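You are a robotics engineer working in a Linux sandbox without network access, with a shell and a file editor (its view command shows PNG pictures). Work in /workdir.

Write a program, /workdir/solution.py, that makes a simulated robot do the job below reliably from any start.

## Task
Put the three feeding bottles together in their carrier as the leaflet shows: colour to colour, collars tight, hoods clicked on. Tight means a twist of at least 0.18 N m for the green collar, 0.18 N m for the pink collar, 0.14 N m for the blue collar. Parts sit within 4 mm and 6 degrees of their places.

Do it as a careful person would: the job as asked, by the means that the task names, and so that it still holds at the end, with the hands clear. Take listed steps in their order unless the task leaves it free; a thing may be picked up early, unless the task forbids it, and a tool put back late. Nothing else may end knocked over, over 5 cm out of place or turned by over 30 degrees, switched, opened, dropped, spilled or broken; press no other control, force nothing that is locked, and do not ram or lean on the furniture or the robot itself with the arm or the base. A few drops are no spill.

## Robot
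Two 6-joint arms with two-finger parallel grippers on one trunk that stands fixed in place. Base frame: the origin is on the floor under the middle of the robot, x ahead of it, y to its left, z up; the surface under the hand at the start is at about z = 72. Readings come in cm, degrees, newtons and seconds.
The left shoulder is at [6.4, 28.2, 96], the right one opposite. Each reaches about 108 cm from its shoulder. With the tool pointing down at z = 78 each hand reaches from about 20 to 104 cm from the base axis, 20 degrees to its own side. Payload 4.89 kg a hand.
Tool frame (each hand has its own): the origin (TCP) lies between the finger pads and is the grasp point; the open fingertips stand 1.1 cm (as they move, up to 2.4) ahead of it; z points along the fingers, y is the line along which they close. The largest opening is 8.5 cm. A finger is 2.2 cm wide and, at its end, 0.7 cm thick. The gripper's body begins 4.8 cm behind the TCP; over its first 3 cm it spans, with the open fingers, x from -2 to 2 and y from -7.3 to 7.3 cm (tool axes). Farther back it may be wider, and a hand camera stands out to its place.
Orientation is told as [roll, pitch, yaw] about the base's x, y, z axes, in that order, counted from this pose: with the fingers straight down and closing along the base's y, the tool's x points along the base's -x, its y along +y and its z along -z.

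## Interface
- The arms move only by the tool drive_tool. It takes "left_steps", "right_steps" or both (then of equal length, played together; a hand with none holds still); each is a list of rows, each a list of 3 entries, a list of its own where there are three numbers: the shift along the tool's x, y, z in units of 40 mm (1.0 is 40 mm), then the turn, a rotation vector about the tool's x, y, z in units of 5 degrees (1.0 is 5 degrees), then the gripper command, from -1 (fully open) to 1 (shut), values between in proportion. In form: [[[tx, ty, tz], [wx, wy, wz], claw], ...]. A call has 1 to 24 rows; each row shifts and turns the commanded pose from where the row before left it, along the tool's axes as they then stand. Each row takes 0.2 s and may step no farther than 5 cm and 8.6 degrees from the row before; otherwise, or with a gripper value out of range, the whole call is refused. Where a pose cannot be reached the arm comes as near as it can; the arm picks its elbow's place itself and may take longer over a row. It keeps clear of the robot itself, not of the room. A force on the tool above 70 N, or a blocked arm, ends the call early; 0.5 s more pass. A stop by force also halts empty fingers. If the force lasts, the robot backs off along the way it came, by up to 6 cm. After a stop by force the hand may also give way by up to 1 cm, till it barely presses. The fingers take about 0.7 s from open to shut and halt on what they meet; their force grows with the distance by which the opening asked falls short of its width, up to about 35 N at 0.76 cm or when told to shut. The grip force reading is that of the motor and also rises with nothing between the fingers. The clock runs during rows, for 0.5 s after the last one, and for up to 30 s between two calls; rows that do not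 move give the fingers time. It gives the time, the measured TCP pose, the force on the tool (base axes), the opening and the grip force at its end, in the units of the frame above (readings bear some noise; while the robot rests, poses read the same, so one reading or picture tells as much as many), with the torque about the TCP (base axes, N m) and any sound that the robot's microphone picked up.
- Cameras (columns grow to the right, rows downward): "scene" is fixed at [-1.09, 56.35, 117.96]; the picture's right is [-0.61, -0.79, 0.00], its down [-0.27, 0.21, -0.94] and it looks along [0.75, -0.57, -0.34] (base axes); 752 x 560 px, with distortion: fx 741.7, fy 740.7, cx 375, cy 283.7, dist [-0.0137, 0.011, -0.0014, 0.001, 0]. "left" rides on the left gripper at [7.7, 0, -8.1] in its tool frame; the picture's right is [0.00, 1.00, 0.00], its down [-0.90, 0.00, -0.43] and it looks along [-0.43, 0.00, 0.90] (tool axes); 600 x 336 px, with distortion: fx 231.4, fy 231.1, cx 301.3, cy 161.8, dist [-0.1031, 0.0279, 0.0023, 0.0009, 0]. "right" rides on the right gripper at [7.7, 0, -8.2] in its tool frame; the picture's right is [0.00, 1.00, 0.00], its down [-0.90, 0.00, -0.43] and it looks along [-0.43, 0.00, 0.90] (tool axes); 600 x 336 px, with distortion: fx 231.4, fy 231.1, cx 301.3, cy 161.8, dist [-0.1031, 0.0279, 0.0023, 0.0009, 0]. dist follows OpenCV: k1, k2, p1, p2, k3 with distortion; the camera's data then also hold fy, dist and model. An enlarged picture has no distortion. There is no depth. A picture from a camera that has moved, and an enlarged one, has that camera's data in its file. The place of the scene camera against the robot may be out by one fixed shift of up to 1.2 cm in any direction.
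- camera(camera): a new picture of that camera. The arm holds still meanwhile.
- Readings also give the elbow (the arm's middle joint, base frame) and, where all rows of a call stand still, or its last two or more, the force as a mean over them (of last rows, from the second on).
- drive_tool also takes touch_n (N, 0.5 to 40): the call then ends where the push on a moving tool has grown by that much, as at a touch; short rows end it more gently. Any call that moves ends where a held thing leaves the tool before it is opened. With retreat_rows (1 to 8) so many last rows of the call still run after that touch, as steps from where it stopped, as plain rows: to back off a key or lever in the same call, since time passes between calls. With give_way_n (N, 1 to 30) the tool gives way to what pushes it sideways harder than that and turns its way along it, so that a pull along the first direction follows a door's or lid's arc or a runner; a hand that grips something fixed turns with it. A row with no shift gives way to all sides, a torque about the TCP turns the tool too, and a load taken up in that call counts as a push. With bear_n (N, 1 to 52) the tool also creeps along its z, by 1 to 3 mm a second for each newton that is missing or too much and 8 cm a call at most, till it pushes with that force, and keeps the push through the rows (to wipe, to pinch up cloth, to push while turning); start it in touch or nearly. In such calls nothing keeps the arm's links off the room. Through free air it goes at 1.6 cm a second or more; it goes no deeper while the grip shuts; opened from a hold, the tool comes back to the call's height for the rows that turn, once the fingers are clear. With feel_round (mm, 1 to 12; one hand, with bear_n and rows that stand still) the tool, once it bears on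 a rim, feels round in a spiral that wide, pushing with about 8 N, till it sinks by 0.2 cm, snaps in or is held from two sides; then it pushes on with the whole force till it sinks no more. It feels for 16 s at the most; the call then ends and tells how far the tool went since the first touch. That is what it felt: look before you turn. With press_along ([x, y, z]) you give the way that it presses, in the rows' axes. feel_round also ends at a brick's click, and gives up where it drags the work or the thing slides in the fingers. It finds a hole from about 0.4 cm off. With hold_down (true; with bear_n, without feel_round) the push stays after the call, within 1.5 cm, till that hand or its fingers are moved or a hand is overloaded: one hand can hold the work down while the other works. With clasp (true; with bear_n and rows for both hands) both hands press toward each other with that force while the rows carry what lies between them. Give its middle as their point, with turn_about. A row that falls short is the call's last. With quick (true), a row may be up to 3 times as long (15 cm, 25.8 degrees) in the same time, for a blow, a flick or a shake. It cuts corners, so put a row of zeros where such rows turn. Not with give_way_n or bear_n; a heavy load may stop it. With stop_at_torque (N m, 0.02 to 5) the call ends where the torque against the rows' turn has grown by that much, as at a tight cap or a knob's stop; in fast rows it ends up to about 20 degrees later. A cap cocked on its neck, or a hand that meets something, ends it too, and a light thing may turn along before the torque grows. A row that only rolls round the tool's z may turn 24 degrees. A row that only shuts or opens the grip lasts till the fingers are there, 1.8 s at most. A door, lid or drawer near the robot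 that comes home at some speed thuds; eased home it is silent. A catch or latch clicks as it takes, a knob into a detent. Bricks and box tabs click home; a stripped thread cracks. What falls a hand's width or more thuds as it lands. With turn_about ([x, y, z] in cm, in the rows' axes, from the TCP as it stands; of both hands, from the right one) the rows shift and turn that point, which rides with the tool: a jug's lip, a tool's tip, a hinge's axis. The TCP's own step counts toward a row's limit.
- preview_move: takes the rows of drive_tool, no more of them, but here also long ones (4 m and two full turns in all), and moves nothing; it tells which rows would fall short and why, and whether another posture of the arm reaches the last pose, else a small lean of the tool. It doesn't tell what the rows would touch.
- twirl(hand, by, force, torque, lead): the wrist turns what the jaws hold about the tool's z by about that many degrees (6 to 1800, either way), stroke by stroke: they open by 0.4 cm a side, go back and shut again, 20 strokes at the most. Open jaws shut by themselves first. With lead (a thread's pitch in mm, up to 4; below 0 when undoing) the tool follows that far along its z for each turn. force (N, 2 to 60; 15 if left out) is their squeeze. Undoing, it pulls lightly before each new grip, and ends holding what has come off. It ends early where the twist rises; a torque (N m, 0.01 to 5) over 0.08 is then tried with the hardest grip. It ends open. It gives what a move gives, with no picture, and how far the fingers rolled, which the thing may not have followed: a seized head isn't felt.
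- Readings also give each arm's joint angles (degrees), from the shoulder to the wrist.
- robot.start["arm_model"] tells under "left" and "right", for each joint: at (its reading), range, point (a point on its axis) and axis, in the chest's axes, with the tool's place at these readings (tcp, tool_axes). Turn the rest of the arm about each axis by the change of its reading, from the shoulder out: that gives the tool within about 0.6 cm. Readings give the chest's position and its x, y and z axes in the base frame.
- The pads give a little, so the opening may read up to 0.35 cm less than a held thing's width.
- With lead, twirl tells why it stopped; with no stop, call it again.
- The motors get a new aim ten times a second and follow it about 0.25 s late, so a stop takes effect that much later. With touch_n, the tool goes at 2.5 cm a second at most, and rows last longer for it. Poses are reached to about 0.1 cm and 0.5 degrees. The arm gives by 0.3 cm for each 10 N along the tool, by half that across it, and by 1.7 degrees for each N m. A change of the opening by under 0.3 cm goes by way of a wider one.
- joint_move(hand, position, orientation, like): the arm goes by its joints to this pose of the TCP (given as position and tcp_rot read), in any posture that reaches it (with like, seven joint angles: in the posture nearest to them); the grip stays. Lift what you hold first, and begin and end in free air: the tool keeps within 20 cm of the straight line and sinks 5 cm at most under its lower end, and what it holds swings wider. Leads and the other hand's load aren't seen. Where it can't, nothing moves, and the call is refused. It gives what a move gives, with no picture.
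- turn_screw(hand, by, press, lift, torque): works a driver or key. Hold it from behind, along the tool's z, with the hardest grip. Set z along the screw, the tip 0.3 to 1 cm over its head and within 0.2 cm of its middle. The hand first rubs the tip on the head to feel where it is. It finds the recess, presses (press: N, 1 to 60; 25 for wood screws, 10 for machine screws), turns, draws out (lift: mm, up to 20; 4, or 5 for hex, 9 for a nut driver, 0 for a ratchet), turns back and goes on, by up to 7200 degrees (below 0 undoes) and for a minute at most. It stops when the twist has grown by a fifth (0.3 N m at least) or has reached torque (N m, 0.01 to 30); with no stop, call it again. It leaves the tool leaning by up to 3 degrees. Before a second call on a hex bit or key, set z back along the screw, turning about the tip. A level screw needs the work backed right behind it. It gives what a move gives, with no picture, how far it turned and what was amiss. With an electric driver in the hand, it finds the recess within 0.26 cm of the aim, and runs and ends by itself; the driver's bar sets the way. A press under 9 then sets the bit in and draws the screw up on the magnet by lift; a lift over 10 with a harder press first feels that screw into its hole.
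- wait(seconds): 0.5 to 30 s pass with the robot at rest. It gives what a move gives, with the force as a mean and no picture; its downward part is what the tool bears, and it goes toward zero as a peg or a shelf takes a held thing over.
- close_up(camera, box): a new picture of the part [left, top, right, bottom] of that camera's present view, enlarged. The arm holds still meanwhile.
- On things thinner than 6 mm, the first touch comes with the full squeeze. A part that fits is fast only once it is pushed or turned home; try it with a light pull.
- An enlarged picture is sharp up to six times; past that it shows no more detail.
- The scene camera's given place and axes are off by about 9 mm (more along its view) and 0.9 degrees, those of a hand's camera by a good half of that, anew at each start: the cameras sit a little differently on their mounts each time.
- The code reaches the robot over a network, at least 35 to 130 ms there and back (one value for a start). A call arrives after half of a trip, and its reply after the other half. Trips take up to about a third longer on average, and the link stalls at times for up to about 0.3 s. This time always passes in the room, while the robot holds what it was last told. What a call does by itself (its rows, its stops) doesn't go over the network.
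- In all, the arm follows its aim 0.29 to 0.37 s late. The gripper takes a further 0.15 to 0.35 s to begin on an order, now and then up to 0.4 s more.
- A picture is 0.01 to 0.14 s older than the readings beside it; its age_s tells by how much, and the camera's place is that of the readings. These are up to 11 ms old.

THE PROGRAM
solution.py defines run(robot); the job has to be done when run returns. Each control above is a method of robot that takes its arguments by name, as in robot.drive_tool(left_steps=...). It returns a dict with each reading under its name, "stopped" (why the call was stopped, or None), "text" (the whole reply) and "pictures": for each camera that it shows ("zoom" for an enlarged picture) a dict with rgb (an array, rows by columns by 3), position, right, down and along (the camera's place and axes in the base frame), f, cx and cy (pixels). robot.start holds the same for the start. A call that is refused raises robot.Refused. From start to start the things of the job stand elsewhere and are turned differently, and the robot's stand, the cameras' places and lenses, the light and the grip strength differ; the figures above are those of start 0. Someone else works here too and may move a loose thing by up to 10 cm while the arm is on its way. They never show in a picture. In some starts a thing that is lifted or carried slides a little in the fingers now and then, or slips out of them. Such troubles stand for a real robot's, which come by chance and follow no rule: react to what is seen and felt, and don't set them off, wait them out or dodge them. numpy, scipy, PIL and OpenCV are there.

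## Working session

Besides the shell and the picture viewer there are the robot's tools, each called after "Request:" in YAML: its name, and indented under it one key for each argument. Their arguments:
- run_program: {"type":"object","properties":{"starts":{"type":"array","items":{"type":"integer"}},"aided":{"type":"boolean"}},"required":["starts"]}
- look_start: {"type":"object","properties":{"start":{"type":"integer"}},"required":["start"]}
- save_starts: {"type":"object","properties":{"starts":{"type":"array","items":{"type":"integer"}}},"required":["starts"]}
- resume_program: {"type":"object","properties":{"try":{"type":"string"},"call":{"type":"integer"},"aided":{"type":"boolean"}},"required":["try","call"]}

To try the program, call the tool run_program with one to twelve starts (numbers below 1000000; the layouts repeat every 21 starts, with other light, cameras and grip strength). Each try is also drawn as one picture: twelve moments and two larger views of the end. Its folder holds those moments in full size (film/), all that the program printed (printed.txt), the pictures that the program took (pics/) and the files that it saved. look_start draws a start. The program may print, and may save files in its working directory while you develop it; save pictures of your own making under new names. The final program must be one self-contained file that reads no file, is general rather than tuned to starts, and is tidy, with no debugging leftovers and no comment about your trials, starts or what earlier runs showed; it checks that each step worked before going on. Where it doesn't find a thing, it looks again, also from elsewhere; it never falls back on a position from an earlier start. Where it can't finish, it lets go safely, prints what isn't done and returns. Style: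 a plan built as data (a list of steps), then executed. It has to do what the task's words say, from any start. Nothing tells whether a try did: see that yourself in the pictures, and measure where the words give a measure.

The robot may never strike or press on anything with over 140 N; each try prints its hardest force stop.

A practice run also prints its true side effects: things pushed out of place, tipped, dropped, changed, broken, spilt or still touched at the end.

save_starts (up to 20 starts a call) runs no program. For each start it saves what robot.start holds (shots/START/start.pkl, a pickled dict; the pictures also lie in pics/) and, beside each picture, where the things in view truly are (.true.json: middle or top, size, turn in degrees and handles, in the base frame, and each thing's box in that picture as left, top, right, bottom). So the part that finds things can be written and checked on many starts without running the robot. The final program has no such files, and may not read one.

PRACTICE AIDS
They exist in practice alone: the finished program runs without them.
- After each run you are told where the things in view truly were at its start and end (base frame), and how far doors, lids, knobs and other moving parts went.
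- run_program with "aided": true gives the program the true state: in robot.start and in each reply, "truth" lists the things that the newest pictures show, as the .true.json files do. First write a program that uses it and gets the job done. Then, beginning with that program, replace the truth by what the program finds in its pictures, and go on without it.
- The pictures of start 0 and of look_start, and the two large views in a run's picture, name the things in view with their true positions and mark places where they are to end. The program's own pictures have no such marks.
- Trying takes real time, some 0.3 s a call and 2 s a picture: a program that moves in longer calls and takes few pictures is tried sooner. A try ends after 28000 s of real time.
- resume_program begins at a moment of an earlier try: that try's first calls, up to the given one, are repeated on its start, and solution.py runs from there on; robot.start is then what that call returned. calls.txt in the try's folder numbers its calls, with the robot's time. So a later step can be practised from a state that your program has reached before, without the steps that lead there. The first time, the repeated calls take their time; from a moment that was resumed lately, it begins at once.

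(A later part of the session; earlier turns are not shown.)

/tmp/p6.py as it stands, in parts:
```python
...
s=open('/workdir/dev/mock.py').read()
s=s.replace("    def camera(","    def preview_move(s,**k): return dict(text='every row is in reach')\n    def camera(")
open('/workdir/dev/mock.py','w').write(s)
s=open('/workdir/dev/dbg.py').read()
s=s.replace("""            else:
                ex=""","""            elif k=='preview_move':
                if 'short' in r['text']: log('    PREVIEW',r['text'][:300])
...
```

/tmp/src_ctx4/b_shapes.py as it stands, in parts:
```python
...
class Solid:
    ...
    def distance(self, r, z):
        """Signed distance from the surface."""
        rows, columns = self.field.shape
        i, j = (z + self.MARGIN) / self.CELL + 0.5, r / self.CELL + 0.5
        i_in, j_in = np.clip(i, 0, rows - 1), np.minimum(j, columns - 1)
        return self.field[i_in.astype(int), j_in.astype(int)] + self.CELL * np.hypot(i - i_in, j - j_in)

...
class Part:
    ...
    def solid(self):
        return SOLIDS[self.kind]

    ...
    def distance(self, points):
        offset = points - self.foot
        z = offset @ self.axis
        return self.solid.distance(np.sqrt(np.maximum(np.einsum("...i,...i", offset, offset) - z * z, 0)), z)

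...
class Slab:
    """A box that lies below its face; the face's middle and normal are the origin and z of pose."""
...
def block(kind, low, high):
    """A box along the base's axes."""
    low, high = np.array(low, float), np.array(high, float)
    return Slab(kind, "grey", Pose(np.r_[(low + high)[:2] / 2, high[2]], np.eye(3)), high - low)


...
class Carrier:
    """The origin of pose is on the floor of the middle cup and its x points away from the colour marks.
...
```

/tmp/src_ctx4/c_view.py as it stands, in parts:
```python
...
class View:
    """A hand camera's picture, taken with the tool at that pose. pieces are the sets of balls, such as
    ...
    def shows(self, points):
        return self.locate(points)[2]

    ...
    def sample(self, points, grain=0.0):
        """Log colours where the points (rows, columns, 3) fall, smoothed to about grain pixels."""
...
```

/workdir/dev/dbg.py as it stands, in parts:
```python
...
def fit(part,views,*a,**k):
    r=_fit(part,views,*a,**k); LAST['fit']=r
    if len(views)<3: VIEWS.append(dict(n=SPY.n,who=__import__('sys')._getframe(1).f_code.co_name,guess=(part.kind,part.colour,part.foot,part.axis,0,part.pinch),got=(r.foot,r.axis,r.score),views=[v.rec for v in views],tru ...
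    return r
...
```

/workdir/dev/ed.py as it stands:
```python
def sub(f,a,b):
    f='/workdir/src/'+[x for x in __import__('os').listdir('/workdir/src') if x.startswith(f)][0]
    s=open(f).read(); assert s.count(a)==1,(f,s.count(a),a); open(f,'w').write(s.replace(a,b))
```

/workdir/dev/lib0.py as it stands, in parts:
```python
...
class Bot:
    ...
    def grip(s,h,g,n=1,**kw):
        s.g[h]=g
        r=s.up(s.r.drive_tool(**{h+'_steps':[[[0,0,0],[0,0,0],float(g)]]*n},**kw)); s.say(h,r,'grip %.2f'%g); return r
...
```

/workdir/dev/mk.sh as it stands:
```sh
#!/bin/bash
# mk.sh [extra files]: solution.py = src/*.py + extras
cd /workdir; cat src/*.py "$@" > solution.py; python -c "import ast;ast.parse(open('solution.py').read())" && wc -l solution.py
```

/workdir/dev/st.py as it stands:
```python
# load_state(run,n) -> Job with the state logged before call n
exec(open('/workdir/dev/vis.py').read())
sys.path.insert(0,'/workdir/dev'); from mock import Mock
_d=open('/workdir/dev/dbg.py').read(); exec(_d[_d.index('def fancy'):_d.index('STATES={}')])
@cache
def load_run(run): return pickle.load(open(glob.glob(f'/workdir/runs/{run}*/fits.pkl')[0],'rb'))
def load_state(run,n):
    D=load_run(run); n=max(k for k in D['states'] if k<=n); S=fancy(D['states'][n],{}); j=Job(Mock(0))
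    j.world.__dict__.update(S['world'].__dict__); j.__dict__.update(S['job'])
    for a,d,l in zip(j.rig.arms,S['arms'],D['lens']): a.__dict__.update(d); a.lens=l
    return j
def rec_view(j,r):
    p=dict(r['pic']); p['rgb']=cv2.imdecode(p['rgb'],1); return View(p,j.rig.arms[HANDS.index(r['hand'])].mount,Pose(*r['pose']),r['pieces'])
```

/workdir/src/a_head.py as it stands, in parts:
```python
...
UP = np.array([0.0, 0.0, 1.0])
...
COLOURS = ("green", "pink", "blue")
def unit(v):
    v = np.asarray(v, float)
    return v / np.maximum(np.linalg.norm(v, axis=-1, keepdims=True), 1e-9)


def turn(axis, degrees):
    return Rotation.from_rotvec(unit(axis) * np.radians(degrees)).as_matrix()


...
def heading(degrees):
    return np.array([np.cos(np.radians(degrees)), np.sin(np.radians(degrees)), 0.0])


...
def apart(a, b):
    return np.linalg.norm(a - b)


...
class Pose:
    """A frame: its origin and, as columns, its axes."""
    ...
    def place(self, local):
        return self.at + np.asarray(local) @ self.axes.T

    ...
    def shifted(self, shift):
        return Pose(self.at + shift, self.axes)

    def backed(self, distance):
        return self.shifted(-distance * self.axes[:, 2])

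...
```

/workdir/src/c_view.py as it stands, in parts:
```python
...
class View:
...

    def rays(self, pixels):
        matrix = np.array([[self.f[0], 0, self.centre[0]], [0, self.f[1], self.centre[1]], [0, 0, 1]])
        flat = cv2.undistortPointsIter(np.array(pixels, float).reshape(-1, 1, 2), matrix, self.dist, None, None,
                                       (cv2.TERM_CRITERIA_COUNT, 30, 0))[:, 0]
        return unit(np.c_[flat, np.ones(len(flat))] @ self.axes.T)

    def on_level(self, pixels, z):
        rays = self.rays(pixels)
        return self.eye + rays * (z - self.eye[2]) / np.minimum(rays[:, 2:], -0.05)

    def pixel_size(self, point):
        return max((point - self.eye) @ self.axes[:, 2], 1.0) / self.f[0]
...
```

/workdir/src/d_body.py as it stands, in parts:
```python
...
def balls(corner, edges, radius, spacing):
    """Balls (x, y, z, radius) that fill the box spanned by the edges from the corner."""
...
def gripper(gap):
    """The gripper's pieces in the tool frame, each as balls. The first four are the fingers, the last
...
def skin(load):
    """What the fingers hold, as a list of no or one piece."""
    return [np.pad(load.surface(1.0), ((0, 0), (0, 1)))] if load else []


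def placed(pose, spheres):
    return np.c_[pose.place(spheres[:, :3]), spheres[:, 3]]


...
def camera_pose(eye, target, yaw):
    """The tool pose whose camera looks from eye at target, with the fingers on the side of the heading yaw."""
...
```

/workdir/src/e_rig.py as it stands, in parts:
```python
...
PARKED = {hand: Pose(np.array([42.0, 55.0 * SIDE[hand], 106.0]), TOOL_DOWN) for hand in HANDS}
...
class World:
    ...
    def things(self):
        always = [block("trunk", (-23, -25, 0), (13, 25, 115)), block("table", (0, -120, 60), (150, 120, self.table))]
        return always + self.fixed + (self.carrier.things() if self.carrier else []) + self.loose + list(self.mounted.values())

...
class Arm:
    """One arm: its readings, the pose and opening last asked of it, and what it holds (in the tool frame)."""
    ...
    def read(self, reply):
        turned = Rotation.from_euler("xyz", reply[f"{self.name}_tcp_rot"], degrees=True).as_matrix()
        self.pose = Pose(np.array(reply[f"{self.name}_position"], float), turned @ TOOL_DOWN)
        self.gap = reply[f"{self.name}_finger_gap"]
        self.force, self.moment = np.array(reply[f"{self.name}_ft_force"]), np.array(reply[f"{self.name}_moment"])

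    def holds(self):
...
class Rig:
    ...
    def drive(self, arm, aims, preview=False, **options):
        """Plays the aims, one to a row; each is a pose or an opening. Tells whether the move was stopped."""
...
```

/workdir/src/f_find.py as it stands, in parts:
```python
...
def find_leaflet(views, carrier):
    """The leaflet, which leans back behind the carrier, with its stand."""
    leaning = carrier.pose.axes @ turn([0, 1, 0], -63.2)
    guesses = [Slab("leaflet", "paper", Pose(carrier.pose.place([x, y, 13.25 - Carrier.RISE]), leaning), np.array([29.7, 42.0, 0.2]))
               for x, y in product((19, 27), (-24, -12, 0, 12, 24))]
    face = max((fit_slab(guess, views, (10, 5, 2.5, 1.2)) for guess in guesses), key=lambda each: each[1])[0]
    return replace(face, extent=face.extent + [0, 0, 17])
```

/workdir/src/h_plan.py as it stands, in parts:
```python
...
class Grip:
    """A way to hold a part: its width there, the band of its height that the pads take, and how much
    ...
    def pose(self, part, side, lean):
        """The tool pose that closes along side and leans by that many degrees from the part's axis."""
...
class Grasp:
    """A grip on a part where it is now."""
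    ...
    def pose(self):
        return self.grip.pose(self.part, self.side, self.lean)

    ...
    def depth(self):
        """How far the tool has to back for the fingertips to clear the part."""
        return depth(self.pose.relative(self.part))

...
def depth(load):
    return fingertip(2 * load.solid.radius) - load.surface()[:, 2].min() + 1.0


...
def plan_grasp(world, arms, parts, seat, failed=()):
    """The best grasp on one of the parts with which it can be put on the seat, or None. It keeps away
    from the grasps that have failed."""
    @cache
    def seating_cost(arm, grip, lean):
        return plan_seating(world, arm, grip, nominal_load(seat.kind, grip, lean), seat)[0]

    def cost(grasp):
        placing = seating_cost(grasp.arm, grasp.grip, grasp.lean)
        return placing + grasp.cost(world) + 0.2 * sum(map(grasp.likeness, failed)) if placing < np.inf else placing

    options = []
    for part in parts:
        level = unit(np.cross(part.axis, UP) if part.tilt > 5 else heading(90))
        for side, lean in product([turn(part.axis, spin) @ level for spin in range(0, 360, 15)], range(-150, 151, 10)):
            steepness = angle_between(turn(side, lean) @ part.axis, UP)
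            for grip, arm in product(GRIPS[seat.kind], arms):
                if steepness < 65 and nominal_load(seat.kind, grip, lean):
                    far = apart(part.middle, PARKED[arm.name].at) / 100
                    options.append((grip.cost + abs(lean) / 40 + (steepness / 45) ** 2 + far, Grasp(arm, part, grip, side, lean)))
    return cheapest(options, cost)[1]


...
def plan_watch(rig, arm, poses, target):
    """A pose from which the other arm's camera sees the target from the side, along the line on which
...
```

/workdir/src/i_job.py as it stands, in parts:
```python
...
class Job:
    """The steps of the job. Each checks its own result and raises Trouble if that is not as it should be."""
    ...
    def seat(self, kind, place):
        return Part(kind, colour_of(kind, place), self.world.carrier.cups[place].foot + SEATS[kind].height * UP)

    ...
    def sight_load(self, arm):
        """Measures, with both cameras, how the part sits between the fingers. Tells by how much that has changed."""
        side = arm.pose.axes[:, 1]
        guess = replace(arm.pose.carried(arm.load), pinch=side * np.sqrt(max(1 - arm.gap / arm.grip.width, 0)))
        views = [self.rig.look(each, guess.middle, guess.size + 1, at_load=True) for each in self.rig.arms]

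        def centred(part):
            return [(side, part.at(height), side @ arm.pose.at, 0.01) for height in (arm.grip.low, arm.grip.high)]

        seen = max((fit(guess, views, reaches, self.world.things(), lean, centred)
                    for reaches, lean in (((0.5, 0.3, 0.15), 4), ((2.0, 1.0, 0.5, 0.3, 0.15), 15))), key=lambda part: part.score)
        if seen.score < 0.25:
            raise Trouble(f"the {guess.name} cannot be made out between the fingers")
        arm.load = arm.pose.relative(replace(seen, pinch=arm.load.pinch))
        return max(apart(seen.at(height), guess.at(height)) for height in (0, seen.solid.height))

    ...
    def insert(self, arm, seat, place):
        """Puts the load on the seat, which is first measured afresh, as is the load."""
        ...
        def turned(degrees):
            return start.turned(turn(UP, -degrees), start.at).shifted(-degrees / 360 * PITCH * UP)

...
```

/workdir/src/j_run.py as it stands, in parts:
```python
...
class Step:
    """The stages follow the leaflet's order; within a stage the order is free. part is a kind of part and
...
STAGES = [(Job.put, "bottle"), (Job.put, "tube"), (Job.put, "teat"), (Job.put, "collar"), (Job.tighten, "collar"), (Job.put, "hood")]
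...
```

```bash
cd /workdir && grep -n "\.rays(\|on_level" src/*.py dev/*.py | cut -c1-100; awk 'length>125 {print FILENAME":"FNR": "$0}' src/*.py
```

```text
src/c_view.py:49:    def on_level(self, pixels, z):
src/c_view.py:50:        rays = self.rays(pixels)
src/c_view.py:182:     return [thing for thing in things if isinstance(thing, Part) and thing is not part and apart(thing.middle, part.middle) < 20]
src/d_body.py:28:     knuckle = np.array([0, np.interp(gap, [1.2, 5.2, 8.5], [5.8, 6.2, 6.6]), np.interp(gap, [1.2, 5.2, 8.5], [-6.6, -7.7, -8.7])])
src/d_body.py:80:     upper = [balls(shoulder - offset, [elbow - shoulder], 6.5, 6.0), *(balls(joint, [-1.5 * offset], 6.5, 6.0) for joint in (shoulder, elbow))]
src/e_rig.py:19:         return always + self.fixed + (self.carrier.things() if self.carrier else []) + self.loose + list(self.mounted.values())
src/e_rig.py:29:         return {thing: (thing.distance(points[close]) - radii[close]).min() for thing, close in zip(things, near) if close.any()}
src/e_rig.py:201:                   for piece in gripper(round(each.gap, 1))[:-4 if each is arm else None] + skin(None if at_load else each.load)]
src/f_find.py:52:         carrier = replace(carrier, pose=Pose(carrier.pose.at + change[:3], turn(UP, np.degrees(change[3])) @ carrier.pose.axes))
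src/f_find.py:93:         mount.grey = np.median(np.concatenate([view.sample(patch)[view.shows(patch)] for view in views if view.mount is mount]), axis=0)
src/f_find.py:100:     guesses = [Slab("leaflet", "paper", Pose(carrier.pose.place([x, y, 13.25 - Carrier.RISE]), leaning), np.array([29.7, 42.0, 0.2]))
src/g_detect.py:26:         self.shares = {colour: total / np.maximum(count + 0.3, min(len(views), 3)) for colour, (total, count) in sums.items()}
src/g_detect.py:32:         first, last = (np.maximum((thing.middle + sign * (thing.size + 1) - self.low) / self.CELL, 0).astype(int) for sign in (-1, 1))
src/g_detect.py:101:         part = fit(replace(part, foot=part.middle - upright * part.solid.height / 2, axis=upright), views, reaches[-2:], things, 0, prior)
src/h_plan.py:44: GRIPS = {"bottle": [Grip(5.2, 5.5, 8.5), Grip(5.2, 4.0, 8.5, cost=0.1), Grip(5.2, 2.2, 5.2, cost=0.4), Grip(5.2, 0.5, 3.5, cost=0.8)],
src/h_plan.py:46:                   Grip(0.68, 4.2, 6.4, squeeze=0.42, bite=0.6, cost=0.6), Grip(0.68, 2.8, 5.0, squeeze=0.42, bite=0.5, cost=0.9),
src/h_plan.py:130:     pads, rest = ((load.distance(spheres[:, :3]) - spheres[:, 3]).min() for spheres in map(np.concatenate, (pieces[:4], pieces[4:])))
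src/h_plan.py:171:                     options.append((grip.cost + abs(lean) / 40 + (steepness / 45) ** 2 + far, Grasp(arm, part, grip, side, lean)))
src/h_plan.py:191:         view = View(arm.lens, arm.mount, pose, [placed(pose, piece) for piece in gripper(round(arm.gap, 1))[:4] + skin(arm.load)])
src/h_plan.py:195:     shifts = [distance * heading(degrees) + rise * UP for distance, degrees, rise in product((3, 6, 9), range(0, 360, 45), (0, 4))]
src/h_plan.py:217:         options.append((2 * askew + rise / 100 + distance / 60 + apart(eye, watcher.aim.at) / 150, camera_pose(eye, target, yaw)))
src/i_job.py:23: OVER_TABLE = [((-22, 40, 38), (-8, 36, 0), 0), ((3, 42, 36), (0, 36, 0), 0), ((3, 14, 38), (-2, 14, 0), 0), ((-22, 12, 38), (-8, 14, 0), 0)]
src/i_job.py:24: NEAR_CARRIER = [((-3, 12, 25), (-3, 0, 0), -90), ((-22, 0, 24), (-2, 0, 0), 0), ((-4, 0, 26), (-3, 0, 0), 0), ((-6, -9, 25), (-2, 0, 0), 70)]
src/i_job.py:65:         world.fixed = [block("unknown", (20, -70, world.table), (100, 70, 83)), block("unknown", (behind, -70, world.table), (behind + 20, 70, 98.5))]
src/i_job.py:100:         doubtful = {key: part for key, part in tops.items() if key not in self.fast and not evident(part, views, world.things())}
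src/i_job.py:160:                     for reaches, lean in (((0.5, 0.3, 0.15), 4), ((2.0, 1.0, 0.5, 0.3, 0.15), 15))), key=lambda part: part.score)
src/i_job.py:249:         later.loose, later.mounted = [part], {key: self.seat(*key) for key in product(kinds, COLOURS) if key != (part.kind, place)}
src/i_job.py:285:         watch = plan_watch(rig, arm, [goal, goal.shifted(over + UP), goal.backed(depth(arm.load) + 3)], np.r_[seat.foot[:2], top + 1.5])
src/i_job.py:311:         if self.rig.drive(turner, [turned(degrees) for degrees in np.linspace(0, angle, angle // 6 + 1)[1:]], stop_at_torque=0.13):
src/j_run.py:15: STAGES = [(Job.put, "bottle"), (Job.put, "tube"), (Job.put, "teat"), (Job.put, "collar"), (Job.tighten, "collar"), (Job.put, "hood")]
src/j_run.py:16: PLAN = [Step(0, Job.clear_space)] + [Step(stage, action, (kind, place)) for stage, (action, kind) in enumerate(STAGES, 1) for place in COLOURS]
```

```bash
cd /workdir && export OMP_NUM_THREADS=1; cp -r src dev/src_ctx6a; python - <<'E'
import sys; sys.path.insert(0,'dev')
from ed import sub
sub('c','''    def rays(self, pixels):
        matrix = np.array([[self.f[0], 0, self.centre[0]], [0, self.f[1], self.centre[1]], [0, 0, 1]])
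        flat = cv2.undistortPointsIter(np.array(pixels, float).reshape(-1, 1, 2), matrix, self.dist, None, None,
                                       (cv2.TERM_CRITERIA_COUNT, 30, 0))[:, 0]
        return unit(np.c_[flat, np.ones(len(flat))] @ self.axes.T)

    def on_level(self, pixels, z):
        rays = self.rays(pixels)
        return self.eye + rays * (z - self.eye[2]) / np.minimum(rays[:, 2:], -0.05)

''','')
sub('c','''    return [thing for thing in things if isinstance(thing, Part) and thing is not part and apart(thing.middle, part.middle) < 20]''',
'''    return [thing for thing in things
            if isinstance(thing, Part) and thing is not part and apart(thing.middle, part.middle) < 20]''')
sub('d','''    knuckle = np.array([0, np.interp(gap, [1.2, 5.2, 8.5], [5.8, 6.2, 6.6]), np.interp(gap, [1.2, 5.2, 8.5], [-6.6, -7.7, -8.7])])''',
'''    knuckle = np.array([0, *(np.interp(gap, [1.2, 5.2, 8.5], path) for path in ([5.8, 6.2, 6.6], [-6.6, -7.7, -8.7]))])''')
sub('d','''    upper = [balls(shoulder - offset, [elbow - shoulder], 6.5, 6.0), *(balls(joint''','''    upper = [balls(shoulder - offset, [elbow - shoulder], 6.5, 6.0),
             *(balls(joint''')
sub('e','''        return always + self.fixed + (self.carrier.things() if self.carrier else []) + self.loose + list(self.mounted.values())''',
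'''        carrier = self.carrier.things() if self.carrier else []
        return [*always, *self.fixed, *carrier, *self.loose, *self.mounted.values()]''')
sub('e','''        return {thing: (thing.distance(points[close]) - radii[close]).min() for thing, close in zip(things, near) if close.any()}''',
'''        return {thing: (thing.distance(points[close]) - radii[close]).min()
                for thing, close in zip(things, near) if close.any()}''')
sub('e','''        self.gap = reply[f"{self.name}_finger_gap"]
        self.force, self.moment = np.array(reply[f"{self.name}_ft_force"]), np.array(reply[f"{self.name}_moment"])
''','''        self.gap, self.moment = reply[f"{self.name}_finger_gap"], np.array(reply[f"{self.name}_moment"])
''')
sub('e','''                  for piece in gripper(round(each.gap, 1))[:-4 if each is arm else None] + skin(None if at_load else each.load)]''',
'''                  for piece in gripper(round(each.gap, 1))[:-4 if each is arm else None]
                  + skin(None if at_load else each.load)]''')
sub('f','''        carrier = replace(carrier, pose=Pose(carrier.pose.at + change[:3], turn(UP, np.degrees(change[3])) @ carrier.pose.axes))''',
'''        axes = turn(UP, np.degrees(change[3])) @ carrier.pose.axes
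        carrier = replace(carrier, pose=Pose(carrier.pose.at + change[:3], axes))''')
sub('f','''        mount.grey = np.median(np.concatenate([view.sample(patch)[view.shows(patch)] for view in views if view.mount is mount]), axis=0)''',
'''        samples = [view.sample(patch)[view.shows(patch)] for view in views if view.mount is mount]
        mount.grey = np.median(np.concatenate(samples), axis=0)''')
sub('f','''    leaning = carrier.pose.axes @ turn([0, 1, 0], -63.2)
    guesses = [Slab("leaflet", "paper", Pose(carrier.pose.place([x, y, 13.25 - Carrier.RISE]), leaning), np.array([29.7, 42.0, 0.2]))''',
'''    leaning, extent = carrier.pose.axes @ turn([0, 1, 0], -63.2), np.array([29.7, 42.0, 0.2])
    guesses = [Slab("leaflet", "paper", Pose(carrier.pose.place([x, y, 13.25 - Carrier.RISE]), leaning), extent)''')
sub('g','''        self.shares = {colour: total / np.maximum(count + 0.3, min(len(views), 3)) for colour''','''        self.shares = {colour: total / np.maximum(count + 0.3, min(len(views), 3))
                       for colour''')
sub('g','''        first, last = (np.maximum((thing.middle + sign * (thing.size + 1) - self.low) / self.CELL, 0).astype(int) for sign in (-1, 1))''',
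'''        first, last = (np.maximum((thing.middle + sign * (thing.size + 1) - self.low) / self.CELL, 0).astype(int)
                       for sign in (-1, 1))''')
sub('g','''        part = fit(replace(part, foot=part.middle - upright * part.solid.height / 2, axis=upright), views, reaches[-2:], things, 0, prior)''',
'''        standing = replace(part, foot=part.middle - upright * part.solid.height / 2, axis=upright)
        part = fit(standing, views, reaches[-2:], things, 0, prior)''')
sub('h','''Grip(5.2, 4.0, 8.5, cost=0.1), Grip(5.2, 2.2''','''Grip(5.2, 4.0, 8.5, cost=0.1),
                    Grip(5.2, 2.2''')
sub('h','''bite=0.6, cost=0.6), Grip(0.68, 2.8''','''bite=0.6, cost=0.6),
                  Grip(0.68, 2.8''')
sub('h','''    pads, rest = ((load.distance(spheres[:, :3]) - spheres[:, 3]).min() for spheres in''','''    pads, rest = ((load.distance(spheres[:, :3]) - spheres[:, 3]).min()
                  for spheres in''')
sub('h','''                    far = apart(part.middle, PARKED[arm.name].at) / 100
                    options.append((grip.cost + abs(lean) / 40 + (steepness / 45) ** 2 + far, Grasp(arm, part, grip, side, lean)))''',
'''                    awkward = abs(lean) / 40 + (steepness / 45) ** 2 + apart(part.middle, PARKED[arm.name].at) / 100
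                    options.append((grip.cost + awkward, Grasp(arm, part, grip, side, lean)))''')
sub('h','''        view = View(arm.lens, arm.mount, pose, [placed(pose, piece) for piece in gripper(round(arm.gap, 1))[:4] + skin(arm.load)])''',
'''        pieces = [placed(pose, piece) for piece in gripper(round(arm.gap, 1))[:4] + skin(arm.load)]
        view = View(arm.lens, arm.mount, pose, pieces)''')
sub('h','''    shifts = [distance * heading(degrees) + rise * UP for distance''','''    shifts = [distance * heading(degrees) + rise * UP
              for distance''')
sub('h','''        options.append((2 * askew + rise / 100 + distance / 60 + apart(eye, watcher.aim.at) / 150, camera_pose(eye, target, yaw)))''',
'''        far = distance / 60 + apart(eye, watcher.aim.at) / 150
        options.append((2 * askew + rise / 100 + far, camera_pose(eye, target, yaw)))''')
sub('i','''((3, 42, 36), (0, 36, 0), 0), ((3, 14''','''((3, 42, 36), (0, 36, 0), 0),
              ((3, 14''')
sub('i','''((-22, 0, 24), (-2, 0, 0), 0), ((-4''','''((-22, 0, 24), (-2, 0, 0), 0),
                ((-4''')
sub('i','''(100, 70, 83)), block("unknown", (behind''','''(100, 70, 83)),
                       block("unknown", (behind''')
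sub('i','''        doubtful = {key: part for key, part in tops.items() if key not in self.fast''','''        doubtful = {key: part for key, part in tops.items()
                    if key not in self.fast''')
sub('i','''        seen = max((fit(guess, views, reaches, self.world.things(), lean, centred)
                    for reaches, lean in (((0.5, 0.3, 0.15), 4), ((2.0, 1.0, 0.5, 0.3, 0.15), 15))), key=lambda part: part.score)''',
'''        fits = [fit(guess, views, reaches, self.world.things(), lean, centred)
                for reaches, lean in (((0.5, 0.3, 0.15), 4), ((2.0, 1.0, 0.5, 0.3, 0.15), 15))]
        seen = max(fits, key=lambda part: part.score)''')
sub('i','''        later.loose, later.mounted = [part], {key''','''        later.loose = [part]
        later.mounted = {key''')
sub('i','''        watch = plan_watch(rig, arm, [goal, goal.shifted(over + UP), goal.backed(depth(arm.load) + 3)], np.r_[seat.foot[:2], top + 1.5])''',
'''        poses = [goal, goal.shifted(over + UP), goal.backed(depth(arm.load) + 3)]
        watch = plan_watch(rig, arm, poses, np.r_[seat.foot[:2], top + 1.5])''')
sub('i','''        if self.rig.drive(turner, [turned(degrees) for degrees in np.linspace(0, angle, angle // 6 + 1)[1:]], stop_at_torque=0.13):''',
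'''        poses = [turned(degrees) for degrees in np.linspace(0, angle, angle // 6 + 1)[1:]]
        if self.rig.drive(turner, poses, stop_at_torque=0.13):''')
sub('j','''STAGES = [(Job.put, "bottle"), (Job.put, "tube"), (Job.put, "teat"), (Job.put, "collar"), (Job.tighten, "collar"), (Job.put, "hood")]
PLAN = [Step(0, Job.clear_space)] + [Step(stage, action, (kind, place)) for stage, (action, kind) in enumerate(STAGES, 1) for place in COLOURS]''',
'''STAGES = [(Job.put, "bottle"),
          (Job.put, "tube"),
          (Job.put, "teat"),
          (Job.put, "collar"),
          (Job.tighten, "collar"),
          (Job.put, "hood")]
PLAN = [Step(0, Job.clear_space),
        *(Step(stage, action, (kind, place)) for stage, (action, kind) in enumerate(STAGES, 1) for place in COLOURS)]''')
E
cat >> dev/dbg.py <<'E'
_read=Arm.read
def read(s,r): _read(s,r); s.force=np.array(r[f'{s.name}_ft_force'])
Arm.read=read
E
tail -c 600 dev/dbg.py; dev/mk.sh dev/dbg.py; (timeout 550 python dev/sim.py 18 2>&1 | tail -30) & (timeout 550 python dev/c11.py 023_start18:91 2>&1 | tail -8 | cut -c1-200); wait
```

```text
(d); a.lens=l; a.read(r.start)
Job.__init__=init
_run=run
def run(robot):
    global SPY; SPY=Spy(robot); t=time.process_time()
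    try: _run(SPY)
    finally:
        log('cpu',round(time.process_time()-t),'calls',SPY.n,'time',SPY.t)
        log('wall',{k:round(v) for k,v in WALL.items()})
        pickle.dump(dict(states=STATES,lens=[a.lens for a in JOB.rig.arms],settles=SET,fits=VIEWS,all=ALL,mounts={a.name:(a.mount.shift,a.mount.turn,a.mount.grey) for a in JOB.rig.arms}),open('fits.pkl','wb'))
_read=Arm.read
def read(s,r): _read(s,r); s.force=np.array(r[f'{s.name}_ft_force'])
Arm.read=read
2018 solution.py
  old green collar [53.306 10.942 74.062] 0 0.71 new [(array([69.2, 20.3, 83.1]), 9, np.float32(0.27))]
  old pink hood [ 57.08  -30.122  75.493] 0 0.7 new []
  old green hood [54.139 -4.951 75.454] 0 0.67 new []
  old blue hood [ 70.671 -16.389  75.422] 0 0.59 new [(array([ 69. , -11.2,  78.9]), 98, np.float32(0.57))]
  old amber teat [42.45  23.523 74.542] 34 0.66 new [(array([57.5, 42. , 74. ]), 0, np.float32(0.56)), (array([58.1, 38.9, 74.2]), 77, np.float32(0.28)), (array([57.9, 36.3, 78.8]), 109, np.float32(0.
  old amber teat [ 42.155 -22.932  74.475] 24 0.59 new [(array([57.5, 42. , 74. ]), 0, np.float32(0.56)), (array([58.1, 38.9, 74.2]), 77, np.float32(0.28)), (array([57.9, 36.3, 78.8]), 109, np.float32
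  old white tube [43.31   4.294 73.772] 72 0.55 new [(array([72.9,  5.1, 73.9]), 92, np.float32(0.59)), (array([71.4,  7.2, 77.3]), 15, np.float32(0.43)), (array([70.3,  8.8, 80. ]), 10, np.float32(0.
  old white tube [75.4   36.088 73.273] 79 0.48 new [(array([72.9,  5.1, 73.9]), 92, np.float32(0.59)), (array([71.4,  7.2, 77.3]), 15, np.float32(0.43)), (array([70.3,  8.8, 80. ]), 10, np.float32(0.
   sim: set down white tube [ 51.5 -18.   74.1] 79
All three bottles are put together.
== 18 seated 15 calls 424 t 956 hits {} cpu 43
```

```bash
cd /workdir && export OMP_NUM_THREADS=1; cat dev/c11.py | head -12 | cut -c1-220; timeout 550 python dev/c11.py 023_start12:212 2>&1 | tail -8 | cut -c1-200
```

```text
# re-run find_parts on recorded set-up / survey views
exec(open('/workdir/dev/st.py').read())
for arg in sys.argv[1:]:
    run,n=arg.split(':'); n=int(n); D=load_run(run); first=min(D['states'])
    nxt=first if n==0 else min(k for k in D['states'] if k>n); j=load_state(run,nxt); j.fast=set(); old=list(j.world.loose); nm=len(j.world.mounted)
    R=[r for r in D['all'] if n<r['n']<=nxt and not r['zoom']]
    V=[rec_view(j,r) for r in R]; V=[v for v in V if v.eye[2]>j.world.table+32][-8:] if n==0 else V[:8]
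    if n==0: V=[rec_view(j,r) for r in R[-16:]]; V=[v for v in V if v.eye[2]>j.world.table+32]
    tops=[j.world.stack(c)[-1] for c in COLOURS]
    ev=[(p.kind,round(float(filled(p,V,j.world.things())),2),round(fit(p,V,(0.2,),j.world.things(),lean=0).score,2)) for p in tops if p.kind!='cup']
    t=time.time(); j.find_parts(V)
    d=[min([apart(p.middle,q.middle)+apart(p.axis,q.axis) for q in j.world.loose if q.name==p.name] or [99]) for p in old]
Traceback (most recent call last):
  File "/workdir/dev/c11.py", line 10, in <module>
    ev=[(p.kind,round(float(filled(p,V,j.world.things())),2),round(fit(p,V,(0.2,),j.world.things(),lean=0).score,2)) for p in tops if p.kind!='cup']
                            ~~~~~~^^^^^^^^^^^^^^^^^^^^^^
  File "/workdir/src/g_detect.py", line 83, in filled
    shares = np.concatenate(shares)
ValueError: need at least one array to concatenate
```

```bash
cd /workdir && export OMP_NUM_THREADS=1; (timeout 550 python dev/c11.py 023_start18:0 2>&1 | tail -8 | cut -c1-200) & timeout 550 python dev/c11.py 023_start12:510 2>&1 | tail -8 | cut -c1-200; wait
```

```text
023_start12:510 8 found 5 of 5 mounted 10 10 maxd 0.05 minsc 0.63 missing [] [('collar', 0.99, 0.71), ('teat', 0.84, 0.7), ('teat', 0.81, 0.69)] 8s
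023_start18:0 8 found 15 of 15 mounted 0 0 maxd 0.39 minsc 0.36 missing [] [] 21s
```

Request:
run_program:
  starts: [39,21,22,23,25,26,28,37,30,36]
  aided: true

```text
start 39: the program ran to its end; ended at 1343 s after 859 calls; force stops 0; side effects: none; picture: runs/024_start39/film.png
truly, at the start (base frame, cm): green feeding bottle middle [69.4, 20.2, 78.6], turned -14.0 degrees; vent tube middle [75.4, 36.1, 73.2], turned -125.0 degrees; teat middle [57.6, 42.0, 74.0], turned 56.0 degrees; pink feeding bottle middle [64.2, 37.4, 78.6], turned -90.0 degrees; vent tube middle [43.3, 4.4, 73.7], turned 107.0 degrees; teat middle [42.4, 23.6, 74.7], turned -137.0 degrees; blue feeding bottle middle [54.1, 33.4, 78.6], turned 50.0 degrees; vent tube middle [72.9, 5.0, 73.6], turned 41.0 degrees; teat middle [42.1, -22.9, 74.6], turned -50.0 degrees; green collar middle [53.3, 11.0, 74.0], turned 133.0 degrees; green hood middle [54.1, -4.9, 75.5], turned -3.0 degrees; pink collar middle [41.9, -36.6, 73.5], turned 123.0 degrees; pink hood middle [57.0, -30.1, 75.5], turned -97.0 degrees; blue collar middle [46.3, -7.2, 74.0], turned -46.0 degrees; blue hood middle [70.5, -16.4, 75.5], turned 51.0 degrees; bottle carrier middle [63.9, 2.0, 74.9], turned -90.0 degrees
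truly, at the end (base frame, cm): green feeding bottle middle [64.4, 10.3, 79.2], turned -30.0 degrees; teat middle [64.3, 10.4, 87.1], turned -36.0 degrees; pink feeding bottle middle [64.4, 2.0, 79.2], turned -136.0 degrees; teat middle [64.3, -6.1, 87.1], turned -114.0 degrees; blue feeding bottle middle [64.3, -6.1, 79.2], turned 48.0 degrees; green collar middle [64.4, 10.3, 84.7], turned 159.0 degrees; green hood middle [64.4, 10.3, 87.5], turned -18.0 degrees; pink collar middle [64.4, 2.0, 84.7], turned 129.0 degrees; pink hood middle [64.4, 2.0, 87.5], turned -68.0 degrees; blue collar middle [64.3, -6.1, 84.7], turned -71.0 degrees; blue hood middle [64.3, -6.1, 87.5], turned -39.0 degrees
Trying to clear space: the white tube needs another grasp.
All three bottles are put together.

start 21: the program ran to its end; ended at 1240 s after 804 calls; force stops 0; side effects: none; picture: runs/024_start21/film.png
truly, at the start (base frame, cm): green feeding bottle middle [82.6, 19.9, 78.6], turned 83.0 degrees; vent tube middle [52.2, 24.6, 76.3], turned -26.0 degrees; teat middle [66.7, 25.9, 75.0], turned -140.0 degrees; pink feeding bottle middle [55.8, 9.8, 78.6], turned -91.0 degrees; vent tube middle [77.4, 36.1, 76.3], turned 42.0 degrees; teat middle [50.3, -23.6, 74.0], turned -12.0 degrees; blue feeding bottle middle [54.2, 2.5, 78.6], turned -173.0 degrees; vent tube middle [73.9, 17.5, 74.2], turned -30.0 degrees; teat middle [54.8, 17.5, 75.0], turned 16.0 degrees; green collar middle [63.7, -1.7, 74.0], turned -62.0 degrees; green hood middle [79.7, -31.0, 75.5], turned -24.0 degrees; pink collar middle [52.3, -33.3, 73.7], turned -177.0 degrees; pink hood middle [59.8, -44.6, 74.5], turned 59.0 degrees; blue collar middle [68.7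, -25.0, 74.0], turned 150.0 degrees; blue hood middle [77.2, -22.6, 75.5], turned -29.0 degrees; grey draining board middle [68.5, -3.0, 74.7], turned -90.0 degrees
truly, at the end (base frame, cm): green feeding bottle middle [74.6, 5.2, 79.2], turned 67.0 degrees; vent tube middle [74.5, 5.2, 81.6], turned -43.0 degrees; teat middle [74.5, 5.2, 87.1], turned -160.0 degrees; pink feeding bottle middle [74.6, -3.0, 79.2], turned -180.0 degrees; blue feeding bottle middle [74.5, -11.2, 79.2], turned -128.0 degrees; teat middle [74.6, -11.2, 87.1], turned 29.0 degrees; green collar middle [74.6, 5.2, 84.7], turned -79.0 degrees; green hood middle [74.6, 5.2, 87.5], turned -43.0 degrees; pink collar middle [74.6, -3.0, 84.7], turned 9.0 degrees; pink hood middle [74.6, -3.0, 87.5], turned 28.0 degrees; blue collar middle [74.5, -11.2, 84.7], turned 139.0 degrees; blue hood middle [74.5, -11.2, 87.5], turned 2.0 degrees
Trying to put the collar at the blue mark: the blue collar stopped short of its place.
All three bottles are put together.

start 22: the program ran to its end; ended at 1156 s after 768 calls; force stops 0; side effects: none; picture: runs/024_start22/film.png
truly, at the start (base frame, cm): green feeding bottle middle [76.8, 22.3, 78.6], turned -108.0 degrees; vent tube middle [71.3, 37.0, 76.3], turned -11.0 degrees; teat middle [70.0, 23.6, 75.0], turned 88.0 degrees; pink feeding bottle middle [61.5, 37.1, 77.6], turned 124.0 degrees; vent tube middle [62.9, 27.2, 74.2], turned 14.0 degrees; teat middle [46.4, 16.7, 74.5], turned 133.0 degrees; blue feeding bottle middle [65.4, 15.0, 78.6], turned 76.0 degrees; vent tube middle [51.6, 6.9, 74.2], turned 41.0 degrees; teat middle [60.0, -5.8, 75.0], turned -28.0 degrees; green collar middle [65.2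, -43.0, 73.0], turned 98.0 degrees; green hood middle [75.5, -30.7, 75.5], turned 57.0 degrees; pink collar middle [72.4, -21.3, 74.0], turned -178.0 degrees; pink hood middle [72.4, -42.7, 75.0], turned -88.0 degrees; blue collar middle [48.6, -5.0, 74.0], turned -75.0 degrees; blue hood middle [57.1, -36.0, 75.5], turned -21.0 degrees; grey draining board middle [63.5, -3.0, 74.7], turned -90.0 degrees
truly, at the end (base frame, cm): green feeding bottle middle [69.4, 5.2, 79.2], turned -124.0 degrees; pink feeding bottle middle [69.5, -3.0, 79.2], turned 77.0 degrees; teat middle [69.5, -11.1, 87.1], turned 103.0 degrees; blue feeding bottle middle [69.5, -11.1, 79.2], turned 30.0 degrees; green collar middle [69.4, 5.2, 84.7], turned 64.0 degrees; green hood middle [69.4, 5.2, 87.5], turned 87.0 degrees; pink collar middle [69.5, -3.0, 84.7], turned 147.0 degrees; pink hood middle [69.5, -3.0, 87.5], turned -149.0 degrees; blue collar middle [69.5, -11.1, 84.7], turned 155.0 degrees; blue hood middle [69.5, -11.1, 87.5], turned 30.0 degrees
All three bottles are put together.

start 23: the program ran to its end; ended at 1338 s after 841 calls; force stops 0; side effects: none; picture: runs/024_start23/film.png
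truly, at the start (base frame, cm): green feeding bottle middle [67.4, 21.0, 78.6], turned -107.0 degrees; vent tube middle [40.6, 4.8, 76.3], turned 27.0 degrees; teat middle [72.7, 12.3, 75.0], turned -15.0 degrees; pink feeding bottle middle [43.8, 32.8, 78.6], turned -109.0 degrees; vent tube middle [48.6, 10.4, 74.2], turned -6.0 degrees; teat middle [47.9, -13.2, 75.0], turned 126.0 degrees; blue feeding bottle middle [66.6, 47.5, 74.6], turned 173.0 degrees; vent tube middle [56.2, 31.1, 74.2], turned -72.0 degrees; teat middle [61.7, -22.1, 75.0], turned 15.0 degrees; green collar middle [69.2, -33.5, 74.0], turned -127.0 degrees; green hood middle [47.9, -39.6, 74.5], turned -114.0 degrees; pink collar middle [41.7, -6.6, 73.6], turned -174.0 degrees; pink hood middle [41.0, -26.2, 75.0], turned -164.0 degrees; blue collar middle [41.5, 17.5, 73.6], turned -121.0 degrees; blue hood middle [72.4, -24.7, 75.5], turned 178.0 degrees; bottle carrier middle [63.9, 2.0, 74.9], turned -90.0 degrees
truly, at the end (base frame, cm): green feeding bottle middle [64.5, 10.0, 79.2], turned -121.0 degrees; teat middle [64.5, -6.3, 87.1], turned -18.0 degrees; pink feeding bottle middle [64.6, 1.8, 79.2], turned -153.0 degrees; blue feeding bottle middle [64.5, -6.3, 79.2], turned -92.0 degrees; green collar middle [64.5, 10.0, 84.7], turned -101.0 degrees; green hood middle [64.5, 10.0, 87.5], turned -67.0 degrees; pink collar middle [64.6, 1.8, 84.7], turned -150.0 degrees; pink hood middle [64.6, 1.8, 87.5], turned 148.0 degrees; blue collar middle [64.5, -6.3, 84.7], turned 142.0 degrees; blue hood middle [64.5, -6.3, 87.5], turned -136.0 degrees
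Trying to put the bottle at the blue mark: the blue bottle has left the fingers.
All three bottles are put together.

start 25: the program ran to its end; ended at 1319 s after 830 calls; force stops 0; side effects: none; picture: runs/024_start25/film.png
truly, at the start (base frame, cm): green feeding bottle middle [59.6, 31.0, 78.6], turned 87.0 degrees; vent tube middle [60.3, 22.8, 74.2], turned -153.0 degrees; teat middle [69.7, 32.8, 74.7], turned 157.0 degrees; pink feeding bottle middle [54.3, 42.8, 77.6], turned -54.0 degrees; vent tube middle [37.7, 24.2, 76.3], turned -153.0 degrees; teat middle [47.7, 21.6, 75.0], turned 98.0 degrees; blue feeding bottle middle [47.2, 15.1, 78.6], turned -95.0 degrees; vent tube middle [36.5, 37.0, 76.3], turned 170.0 degrees; teat middle [47.2, 3.3, 75.0], turned -115.0 degrees; green collar middle [67.2, -31.2, 74.0], turned 129.0 degrees; green hood middle [53.4, -33.2, 75.5], turned -35.0 degrees; pink collar middle [42.9, -31.4, 74.0], turned -166.0 degrees; pink hood middle [53.9, -16.3, 75.5], turned 168.0 degrees; blue collar middle [40.9, -20.1, 74.0], turned -30.0 degrees; blue hood middle [62.8, -16.9, 75.5], turned -129.0 degrees; bottle carrier middle [58.8, 2.0, 74.9], turned -90.0 degrees
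truly, at the end (base frame, cm): green feeding bottle middle [59.6, 10.2, 79.2], turned 77.0 degrees; teat middle [59.6, -6.3, 87.1], turned 101.0 degrees; pink feeding bottle middle [59.5, 1.9, 79.2], turned -99.0 degrees; blue feeding bottle middle [59.5, -6.2, 79.2], turned 105.0 degrees; green collar middle [59.6, 10.2, 84.7], turned 69.0 degrees; green hood middle [59.6, 10.2, 87.5], turned -7.0 degrees; pink collar middle [59.5, 1.9, 84.7], turned 173.0 degrees; pink hood middle [59.5, 1.9, 87.5], turned 169.0 degrees; blue collar middle [59.5, -6.2, 84.7], turned -141.0 degrees; blue hood middle [59.5, -6.2, 87.5], turned -142.0 degrees
Trying to put the tube at the blue mark: the white tube needs another grasp.
All three bottles are put together.

start 26: the program ran to its end; ended at 1327 s after 860 calls; force stops 0; side effects: none; picture: runs/024_start26/film.png
truly, at the start (base frame, cm): green feeding bottle middle [70.3, 19.8, 78.6], turned -75.0 degrees; vent tube middle [44.5, 5.8, 73.6], turned -135.0 degrees; teat middle [54.2, 30.7, 74.5], turned -125.0 degrees; pink feeding bottle middle [63.2, 36.5, 74.6], turned -180.0 degrees; vent tube middle [40.5, 19.1, 76.3], turned 175.0 degrees; teat middle [66.2, 10.4, 75.0], turned 33.0 degrees; blue feeding bottle middle [53.8, 10.8, 78.6], turned 174.0 degrees; vent tube middle [58.0, 19.8, 74.2], turned -112.0 degrees; teat middle [51.4, -25.8, 75.0], turned -178.0 degrees; green collar middle [63.2, -37.4, 74.0], turned 151.0 degrees; green hood middle [41.3, -19.3, 75.0], turned -76.0 degrees; pink collar middle [51.2, -46.1, 73.7], turned -127.0 degrees; pink hood middle [46.6, -36.1, 75.5], turned -25.0 degrees; blue collar middle [55.3, -37.0, 74.0], turned -175.0 degrees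; blue hood middle [75.2, -35.9, 75.1], turned 158.0 degrees; bottle carrier middle [63.9, -8.0, 74.9], turned -90.0 degrees
truly, at the end (base frame, cm): green feeding bottle middle [64.5, 0.3, 79.2], turned -108.0 degrees; teat middle [64.6, -16.1, 87.1], turned 132.0 degrees; pink feeding bottle middle [64.6, -7.9, 79.2], turned 159.0 degrees; teat middle [64.6, -7.9, 87.1], turned -5.0 degrees; blue feeding bottle middle [64.6, -16.1, 79.2], turned 43.0 degrees; teat middle [64.5, 0.3, 87.1], turned 70.0 degrees; green collar middle [64.5, 0.3, 84.7], turned -169.0 degrees; green hood middle [64.5, 0.3, 87.5], turned -44.0 degrees; pink collar middle [64.6, -7.9, 84.7], turned 10.0 degrees; pink hood middle [64.6, -7.9, 87.5], turned 7.0 degrees; blue collar middle [64.6, -16.1, 84.7], turned 29.0 degrees; blue hood middle [64.6, -16.1, 87.5], turned -166.0 degrees
Trying to put the teat at the pink mark: the amber teat is not where it was.
All three bottles are put together.

start 28: the program did not end by itself; ended at 57 s after 91 calls; force stops 0; side effects: none; picture: runs/024_start28/film.png
truly, at the start (base frame, cm): green feeding bottle middle [73.3, 19.6, 78.6], turned -14.0 degrees; vent tube middle [60.6, 23.8, 74.2], turned 74.0 degrees; teat middle [52.9, -1.0, 75.0], turned 28.0 degrees; pink feeding bottle middle [66.6, 38.2, 74.6], turned 14.0 degrees; vent tube middle [49.0, 11.7, 74.2], turned -74.0 degrees; teat middle [41.4, 1.7, 74.0], turned -91.0 degrees; blue feeding bottle middle [61.1, 33.3, 77.6], turned -28.0 degrees; vent tube middle [50.9, 21.5, 74.2], turned 135.0 degrees; teat middle [41.3, -40.3, 74.0], turned 156.0 degrees; green collar middle [49.9, -9.5, 74.0], turned -47.0 degrees; green hood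 middle [53.8, -22.3, 75.5], turned -116.0 degrees; pink collar middle [41.4, -29.5, 73.5], turned 141.0 degrees; pink hood middle [55.3, -32.4, 75.5], turned -88.0 degrees; blue collar middle [45.6, -20.9, 74.0], turned -59.0 degrees; blue hood middle [53.8, -39.7, 75.5], turned 159.0 degrees; grey draining board middle [58.5, -8.0, 74.7], turned -90.0 degrees
truly, at the end (base frame, cm): green feeding bottle middle [73.3, 19.6, 78.6], turned -14.0 degrees; vent tube middle [60.6, 23.8, 74.2], turned 74.0 degrees; teat middle [52.9, -1.0, 75.0], turned 28.0 degrees; pink feeding bottle middle [66.6, 38.2, 74.6], turned 14.0 degrees; vent tube middle [49.0, 11.7, 74.2], turned -74.0 degrees; teat middle [41.4, 1.7, 74.0], turned -91.0 degrees; blue feeding bottle middle [61.1, 33.3, 77.6], turned -28.0 degrees; vent tube middle [50.9, 21.5, 74.2], turned 135.0 degrees; teat middle [41.3, -40.3, 74.0], turned 156.0 degrees; green collar middle [49.9, -9.5, 74.0], turned -47.0 degrees; green hood middle [53.8, -22.3, 75.5], turned -116.0 degrees; pink collar middle [41.4, -29.5, 73.5], turned 141.0 degrees; pink hood middle [55.3, -32.4, 75.5], turned -88.0 degrees; blue collar middle [45.6, -20.9, 74.0], turned -59.0 degrees; blue hood middle [53.8, -39.7, 75.5], turned 159.0 degrees; bottle carrier middle [63.9, -8.0, 74.9], turned -90.0 degrees

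start 37: the program ran to its end; ended at 1254 s after 797 calls; force stops 0; side effects: none; picture: runs/024_start37/film.png
truly, at the start (base frame, cm): green feeding bottle middle [76.2, 27.4, 77.6], turned -43.0 degrees; vent tube middle [47.5, 5.4, 74.2], turned 118.0 degrees; teat middle [54.9, 7.9, 75.0], turned 85.0 degrees; pink feeding bottle middle [54.5, 28.9, 78.6], turned -9.0 degrees; vent tube middle [41.6, 1.2, 76.3], turned 70.0 degrees; teat middle [41.5, 11.7, 74.5], turned -85.0 degrees; blue feeding bottle middle [72.9, -6.5, 78.6], turned -92.0 degrees; vent tube middle [62.3, 16.4, 74.2], turned -65.0 degrees; teat middle [41.4, 19.6, 74.0], turned 67.0 degrees; green collar middle [51.8, -17.0, 74.0], turned -111.0 degrees; green hood middle [58.1, -34.8, 75.5], turned -172.0 degrees; pink collar middle [46.2, -37.7, 74.0], turned -62.0 degrees; pink hood middle [51.6, -3.0, 75.5], turned -9.0 degrees; blue collar middle [70.4, -34.6, 74.0], turned 31.0 degrees; blue hood middle [66.9, -26.8, 75.5], turned -100.0 degrees; bottle leaflet middle [87.8, -2.7, 85.3], turned -92.0 degrees
truly, at the end (base frame, cm): green feeding bottle middle [64.6, 5.1, 79.2], turned -58.0 degrees; pink feeding bottle middle [64.6, -3.1, 79.2], turned -101.0 degrees; teat middle [64.6, -11.2, 87.1], turned -119.0 degrees; blue feeding bottle middle [64.6, -11.2, 79.2], turned -49.0 degrees; green collar middle [64.6, 5.1, 84.7], turned -129.0 degrees; green hood middle [64.6, 5.1, 87.5], turned 174.0 degrees; pink collar middle [64.6, -3.1, 84.7], turned -36.0 degrees; pink hood middle [64.6, -3.1, 87.5], turned -57.0 degrees; blue collar middle [64.6, -11.2, 84.7], turned -55.0 degrees; blue hood middle [64.6, -11.2, 87.5], turned -74.0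 degrees
All three bottles are put together.

start 30: the program ran to its end; ended at 1313 s after 842 calls; force stops 0; side effects: none; picture: runs/024_start30/film.png
truly, at the start (base frame, cm): green feeding bottle middle [49.1, 27.4, 77.6], turned -129.0 degrees; vent tube middle [35.5, -2.3, 76.3], turned 130.0 degrees; teat middle [49.8, 18.4, 75.0], turned -178.0 degrees; pink feeding bottle middle [76.8, 13.1, 74.6], turned 91.0 degrees; vent tube middle [56.5, 27.6, 76.3], turned -95.0 degrees; teat middle [36.6, -40.1, 74.0], turned -101.0 degrees; blue feeding bottle middle [60.4, 6.3, 78.6], turned 17.0 degrees; vent tube middle [68.3, -6.6, 73.7], turned -149.0 degrees; teat middle [36.0, -17.6, 74.0], turned -134.0 degrees; green collar middle [52.8, -38.5, 74.0], turned -114.0 degrees; green hood middle [36.2, -49.3, 75.0], turned -12.0 degrees; pink collar middle [49.2, -47.9, 74.0], turned 79.0 degrees; pink hood middle [45.1, -7.2, 75.5], turned -27.0 degrees; blue collar middle [44.5, -15.9, 74.0], turned 0.0 degrees; blue hood middle [66.8, -47.7, 75.5], turned 140.0 degrees; bottle leaflet middle [82.1, -16.5, 85.3], turned -90.0 degrees
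truly, at the end (base frame, cm): green feeding bottle middle [59.6, -5.0, 79.2], turned -156.0 degrees; teat middle [59.6, -5.0, 87.1], turned 151.0 degrees; pink feeding bottle middle [59.5, -13.1, 79.2], turned -1.0 degrees; teat middle [59.6, -21.3, 87.1], turned -90.0 degrees; blue feeding bottle middle [59.6, -21.3, 79.2], turned -27.0 degrees; teat middle [59.5, -13.2, 87.1], turned 71.0 degrees; green collar middle [59.6, -5.0, 84.7], turned -175.0 degrees; green hood middle [59.6, -5.0, 87.5], turned 45.0 degrees; pink collar middle [59.5, -13.1, 84.7], turned 120.0 degrees; pink hood middle [59.5, -13.1, 87.5], turned 34.0 degrees; blue collar middle [59.6, -21.3, 84.7], turned -58.0 degrees; blue hood middle [59.6, -21.3, 87.5], turned 166.0 degrees
Trying to put the bottle at the pink mark: there is no way to bring the pink bottle to its place.
All three bottles are put together.

start 36: the program ran to its end; ended at 1248 s after 806 calls; force stops 0; side effects: none; picture: runs/024_start36/film.png
truly, at the start (base frame, cm): green feeding bottle middle [53.1, 27.4, 77.6], turned 8.0 degrees; vent tube middle [38.0, 1.4, 76.3], turned 42.0 degrees; teat middle [49.1, -26.0, 75.0], turned 5.0 degrees; pink feeding bottle middle [56.8, 16.8, 78.6], turned -123.0 degrees; vent tube middle [64.3, 26.2, 76.3], turned -105.0 degrees; teat middle [48.8, -17.1, 75.0], turned -77.0 degrees; blue feeding bottle middle [39.8, 27.8, 77.6], turned -60.0 degrees; vent tube middle [41.6, 8.6, 74.2], turned 4.0 degrees; teat middle [44.6, -7.6, 75.0], turned 95.0 degrees; green collar middle [37.9, -25.6, 73.8], turned -161.0 degrees; green hood middle [36.5, -49.8, 75.0], turned 171.0 degrees; pink collar middle [44.6, -39.0, 74.0], turned 68.0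 degrees; pink hood middle [52.2, -45.0, 75.5], turned -166.0 degrees; blue collar middle [37.4, -12.1, 73.7], turned 95.0 degrees; blue hood middle [63.6, -48.2, 75.5], turned 113.0 degrees; bottle leaflet middle [82.9, -11.4, 85.3], turned -95.0 degrees
truly, at the end (base frame, cm): green feeding bottle middle [59.6, -4.9, 79.2], turned -23.0 degrees; vent tube middle [59.5, -13.0, 81.6], turned 16.0 degrees; teat middle [59.7, -4.9, 87.1], turned 33.0 degrees; pink feeding bottle middle [59.5, -13.0, 79.2], turned -164.0 degrees; teat middle [59.5, -13.0, 87.1], turned -59.0 degrees; blue feeding bottle middle [59.7, -21.2, 79.2], turned -105.0 degrees; vent tube middle [59.6, -21.3, 81.6], turned 51.0 degrees; teat middle [59.7, -21.3, 87.1], turned 105.0 degrees; green collar middle [59.6, -4.9, 84.7], turned -152.0 degrees; green hood middle [59.6, -4.9, 87.5], turned -153.0 degrees; pink collar middle [59.5, -13.0, 84.7], turned 101.0 degrees; pink hood middle [59.5, -13.0, 87.5], turned -136.0 degrees; blue collar middle [59.7, -21.2, 84.7], turned 56.0 degrees; blue hood middle [59.7, -21.2, 87.5], turned 77.0 degrees
Trying to put the tube at the blue mark: there is no way to bring the white tube to its place.
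All three bottles are put together.
```

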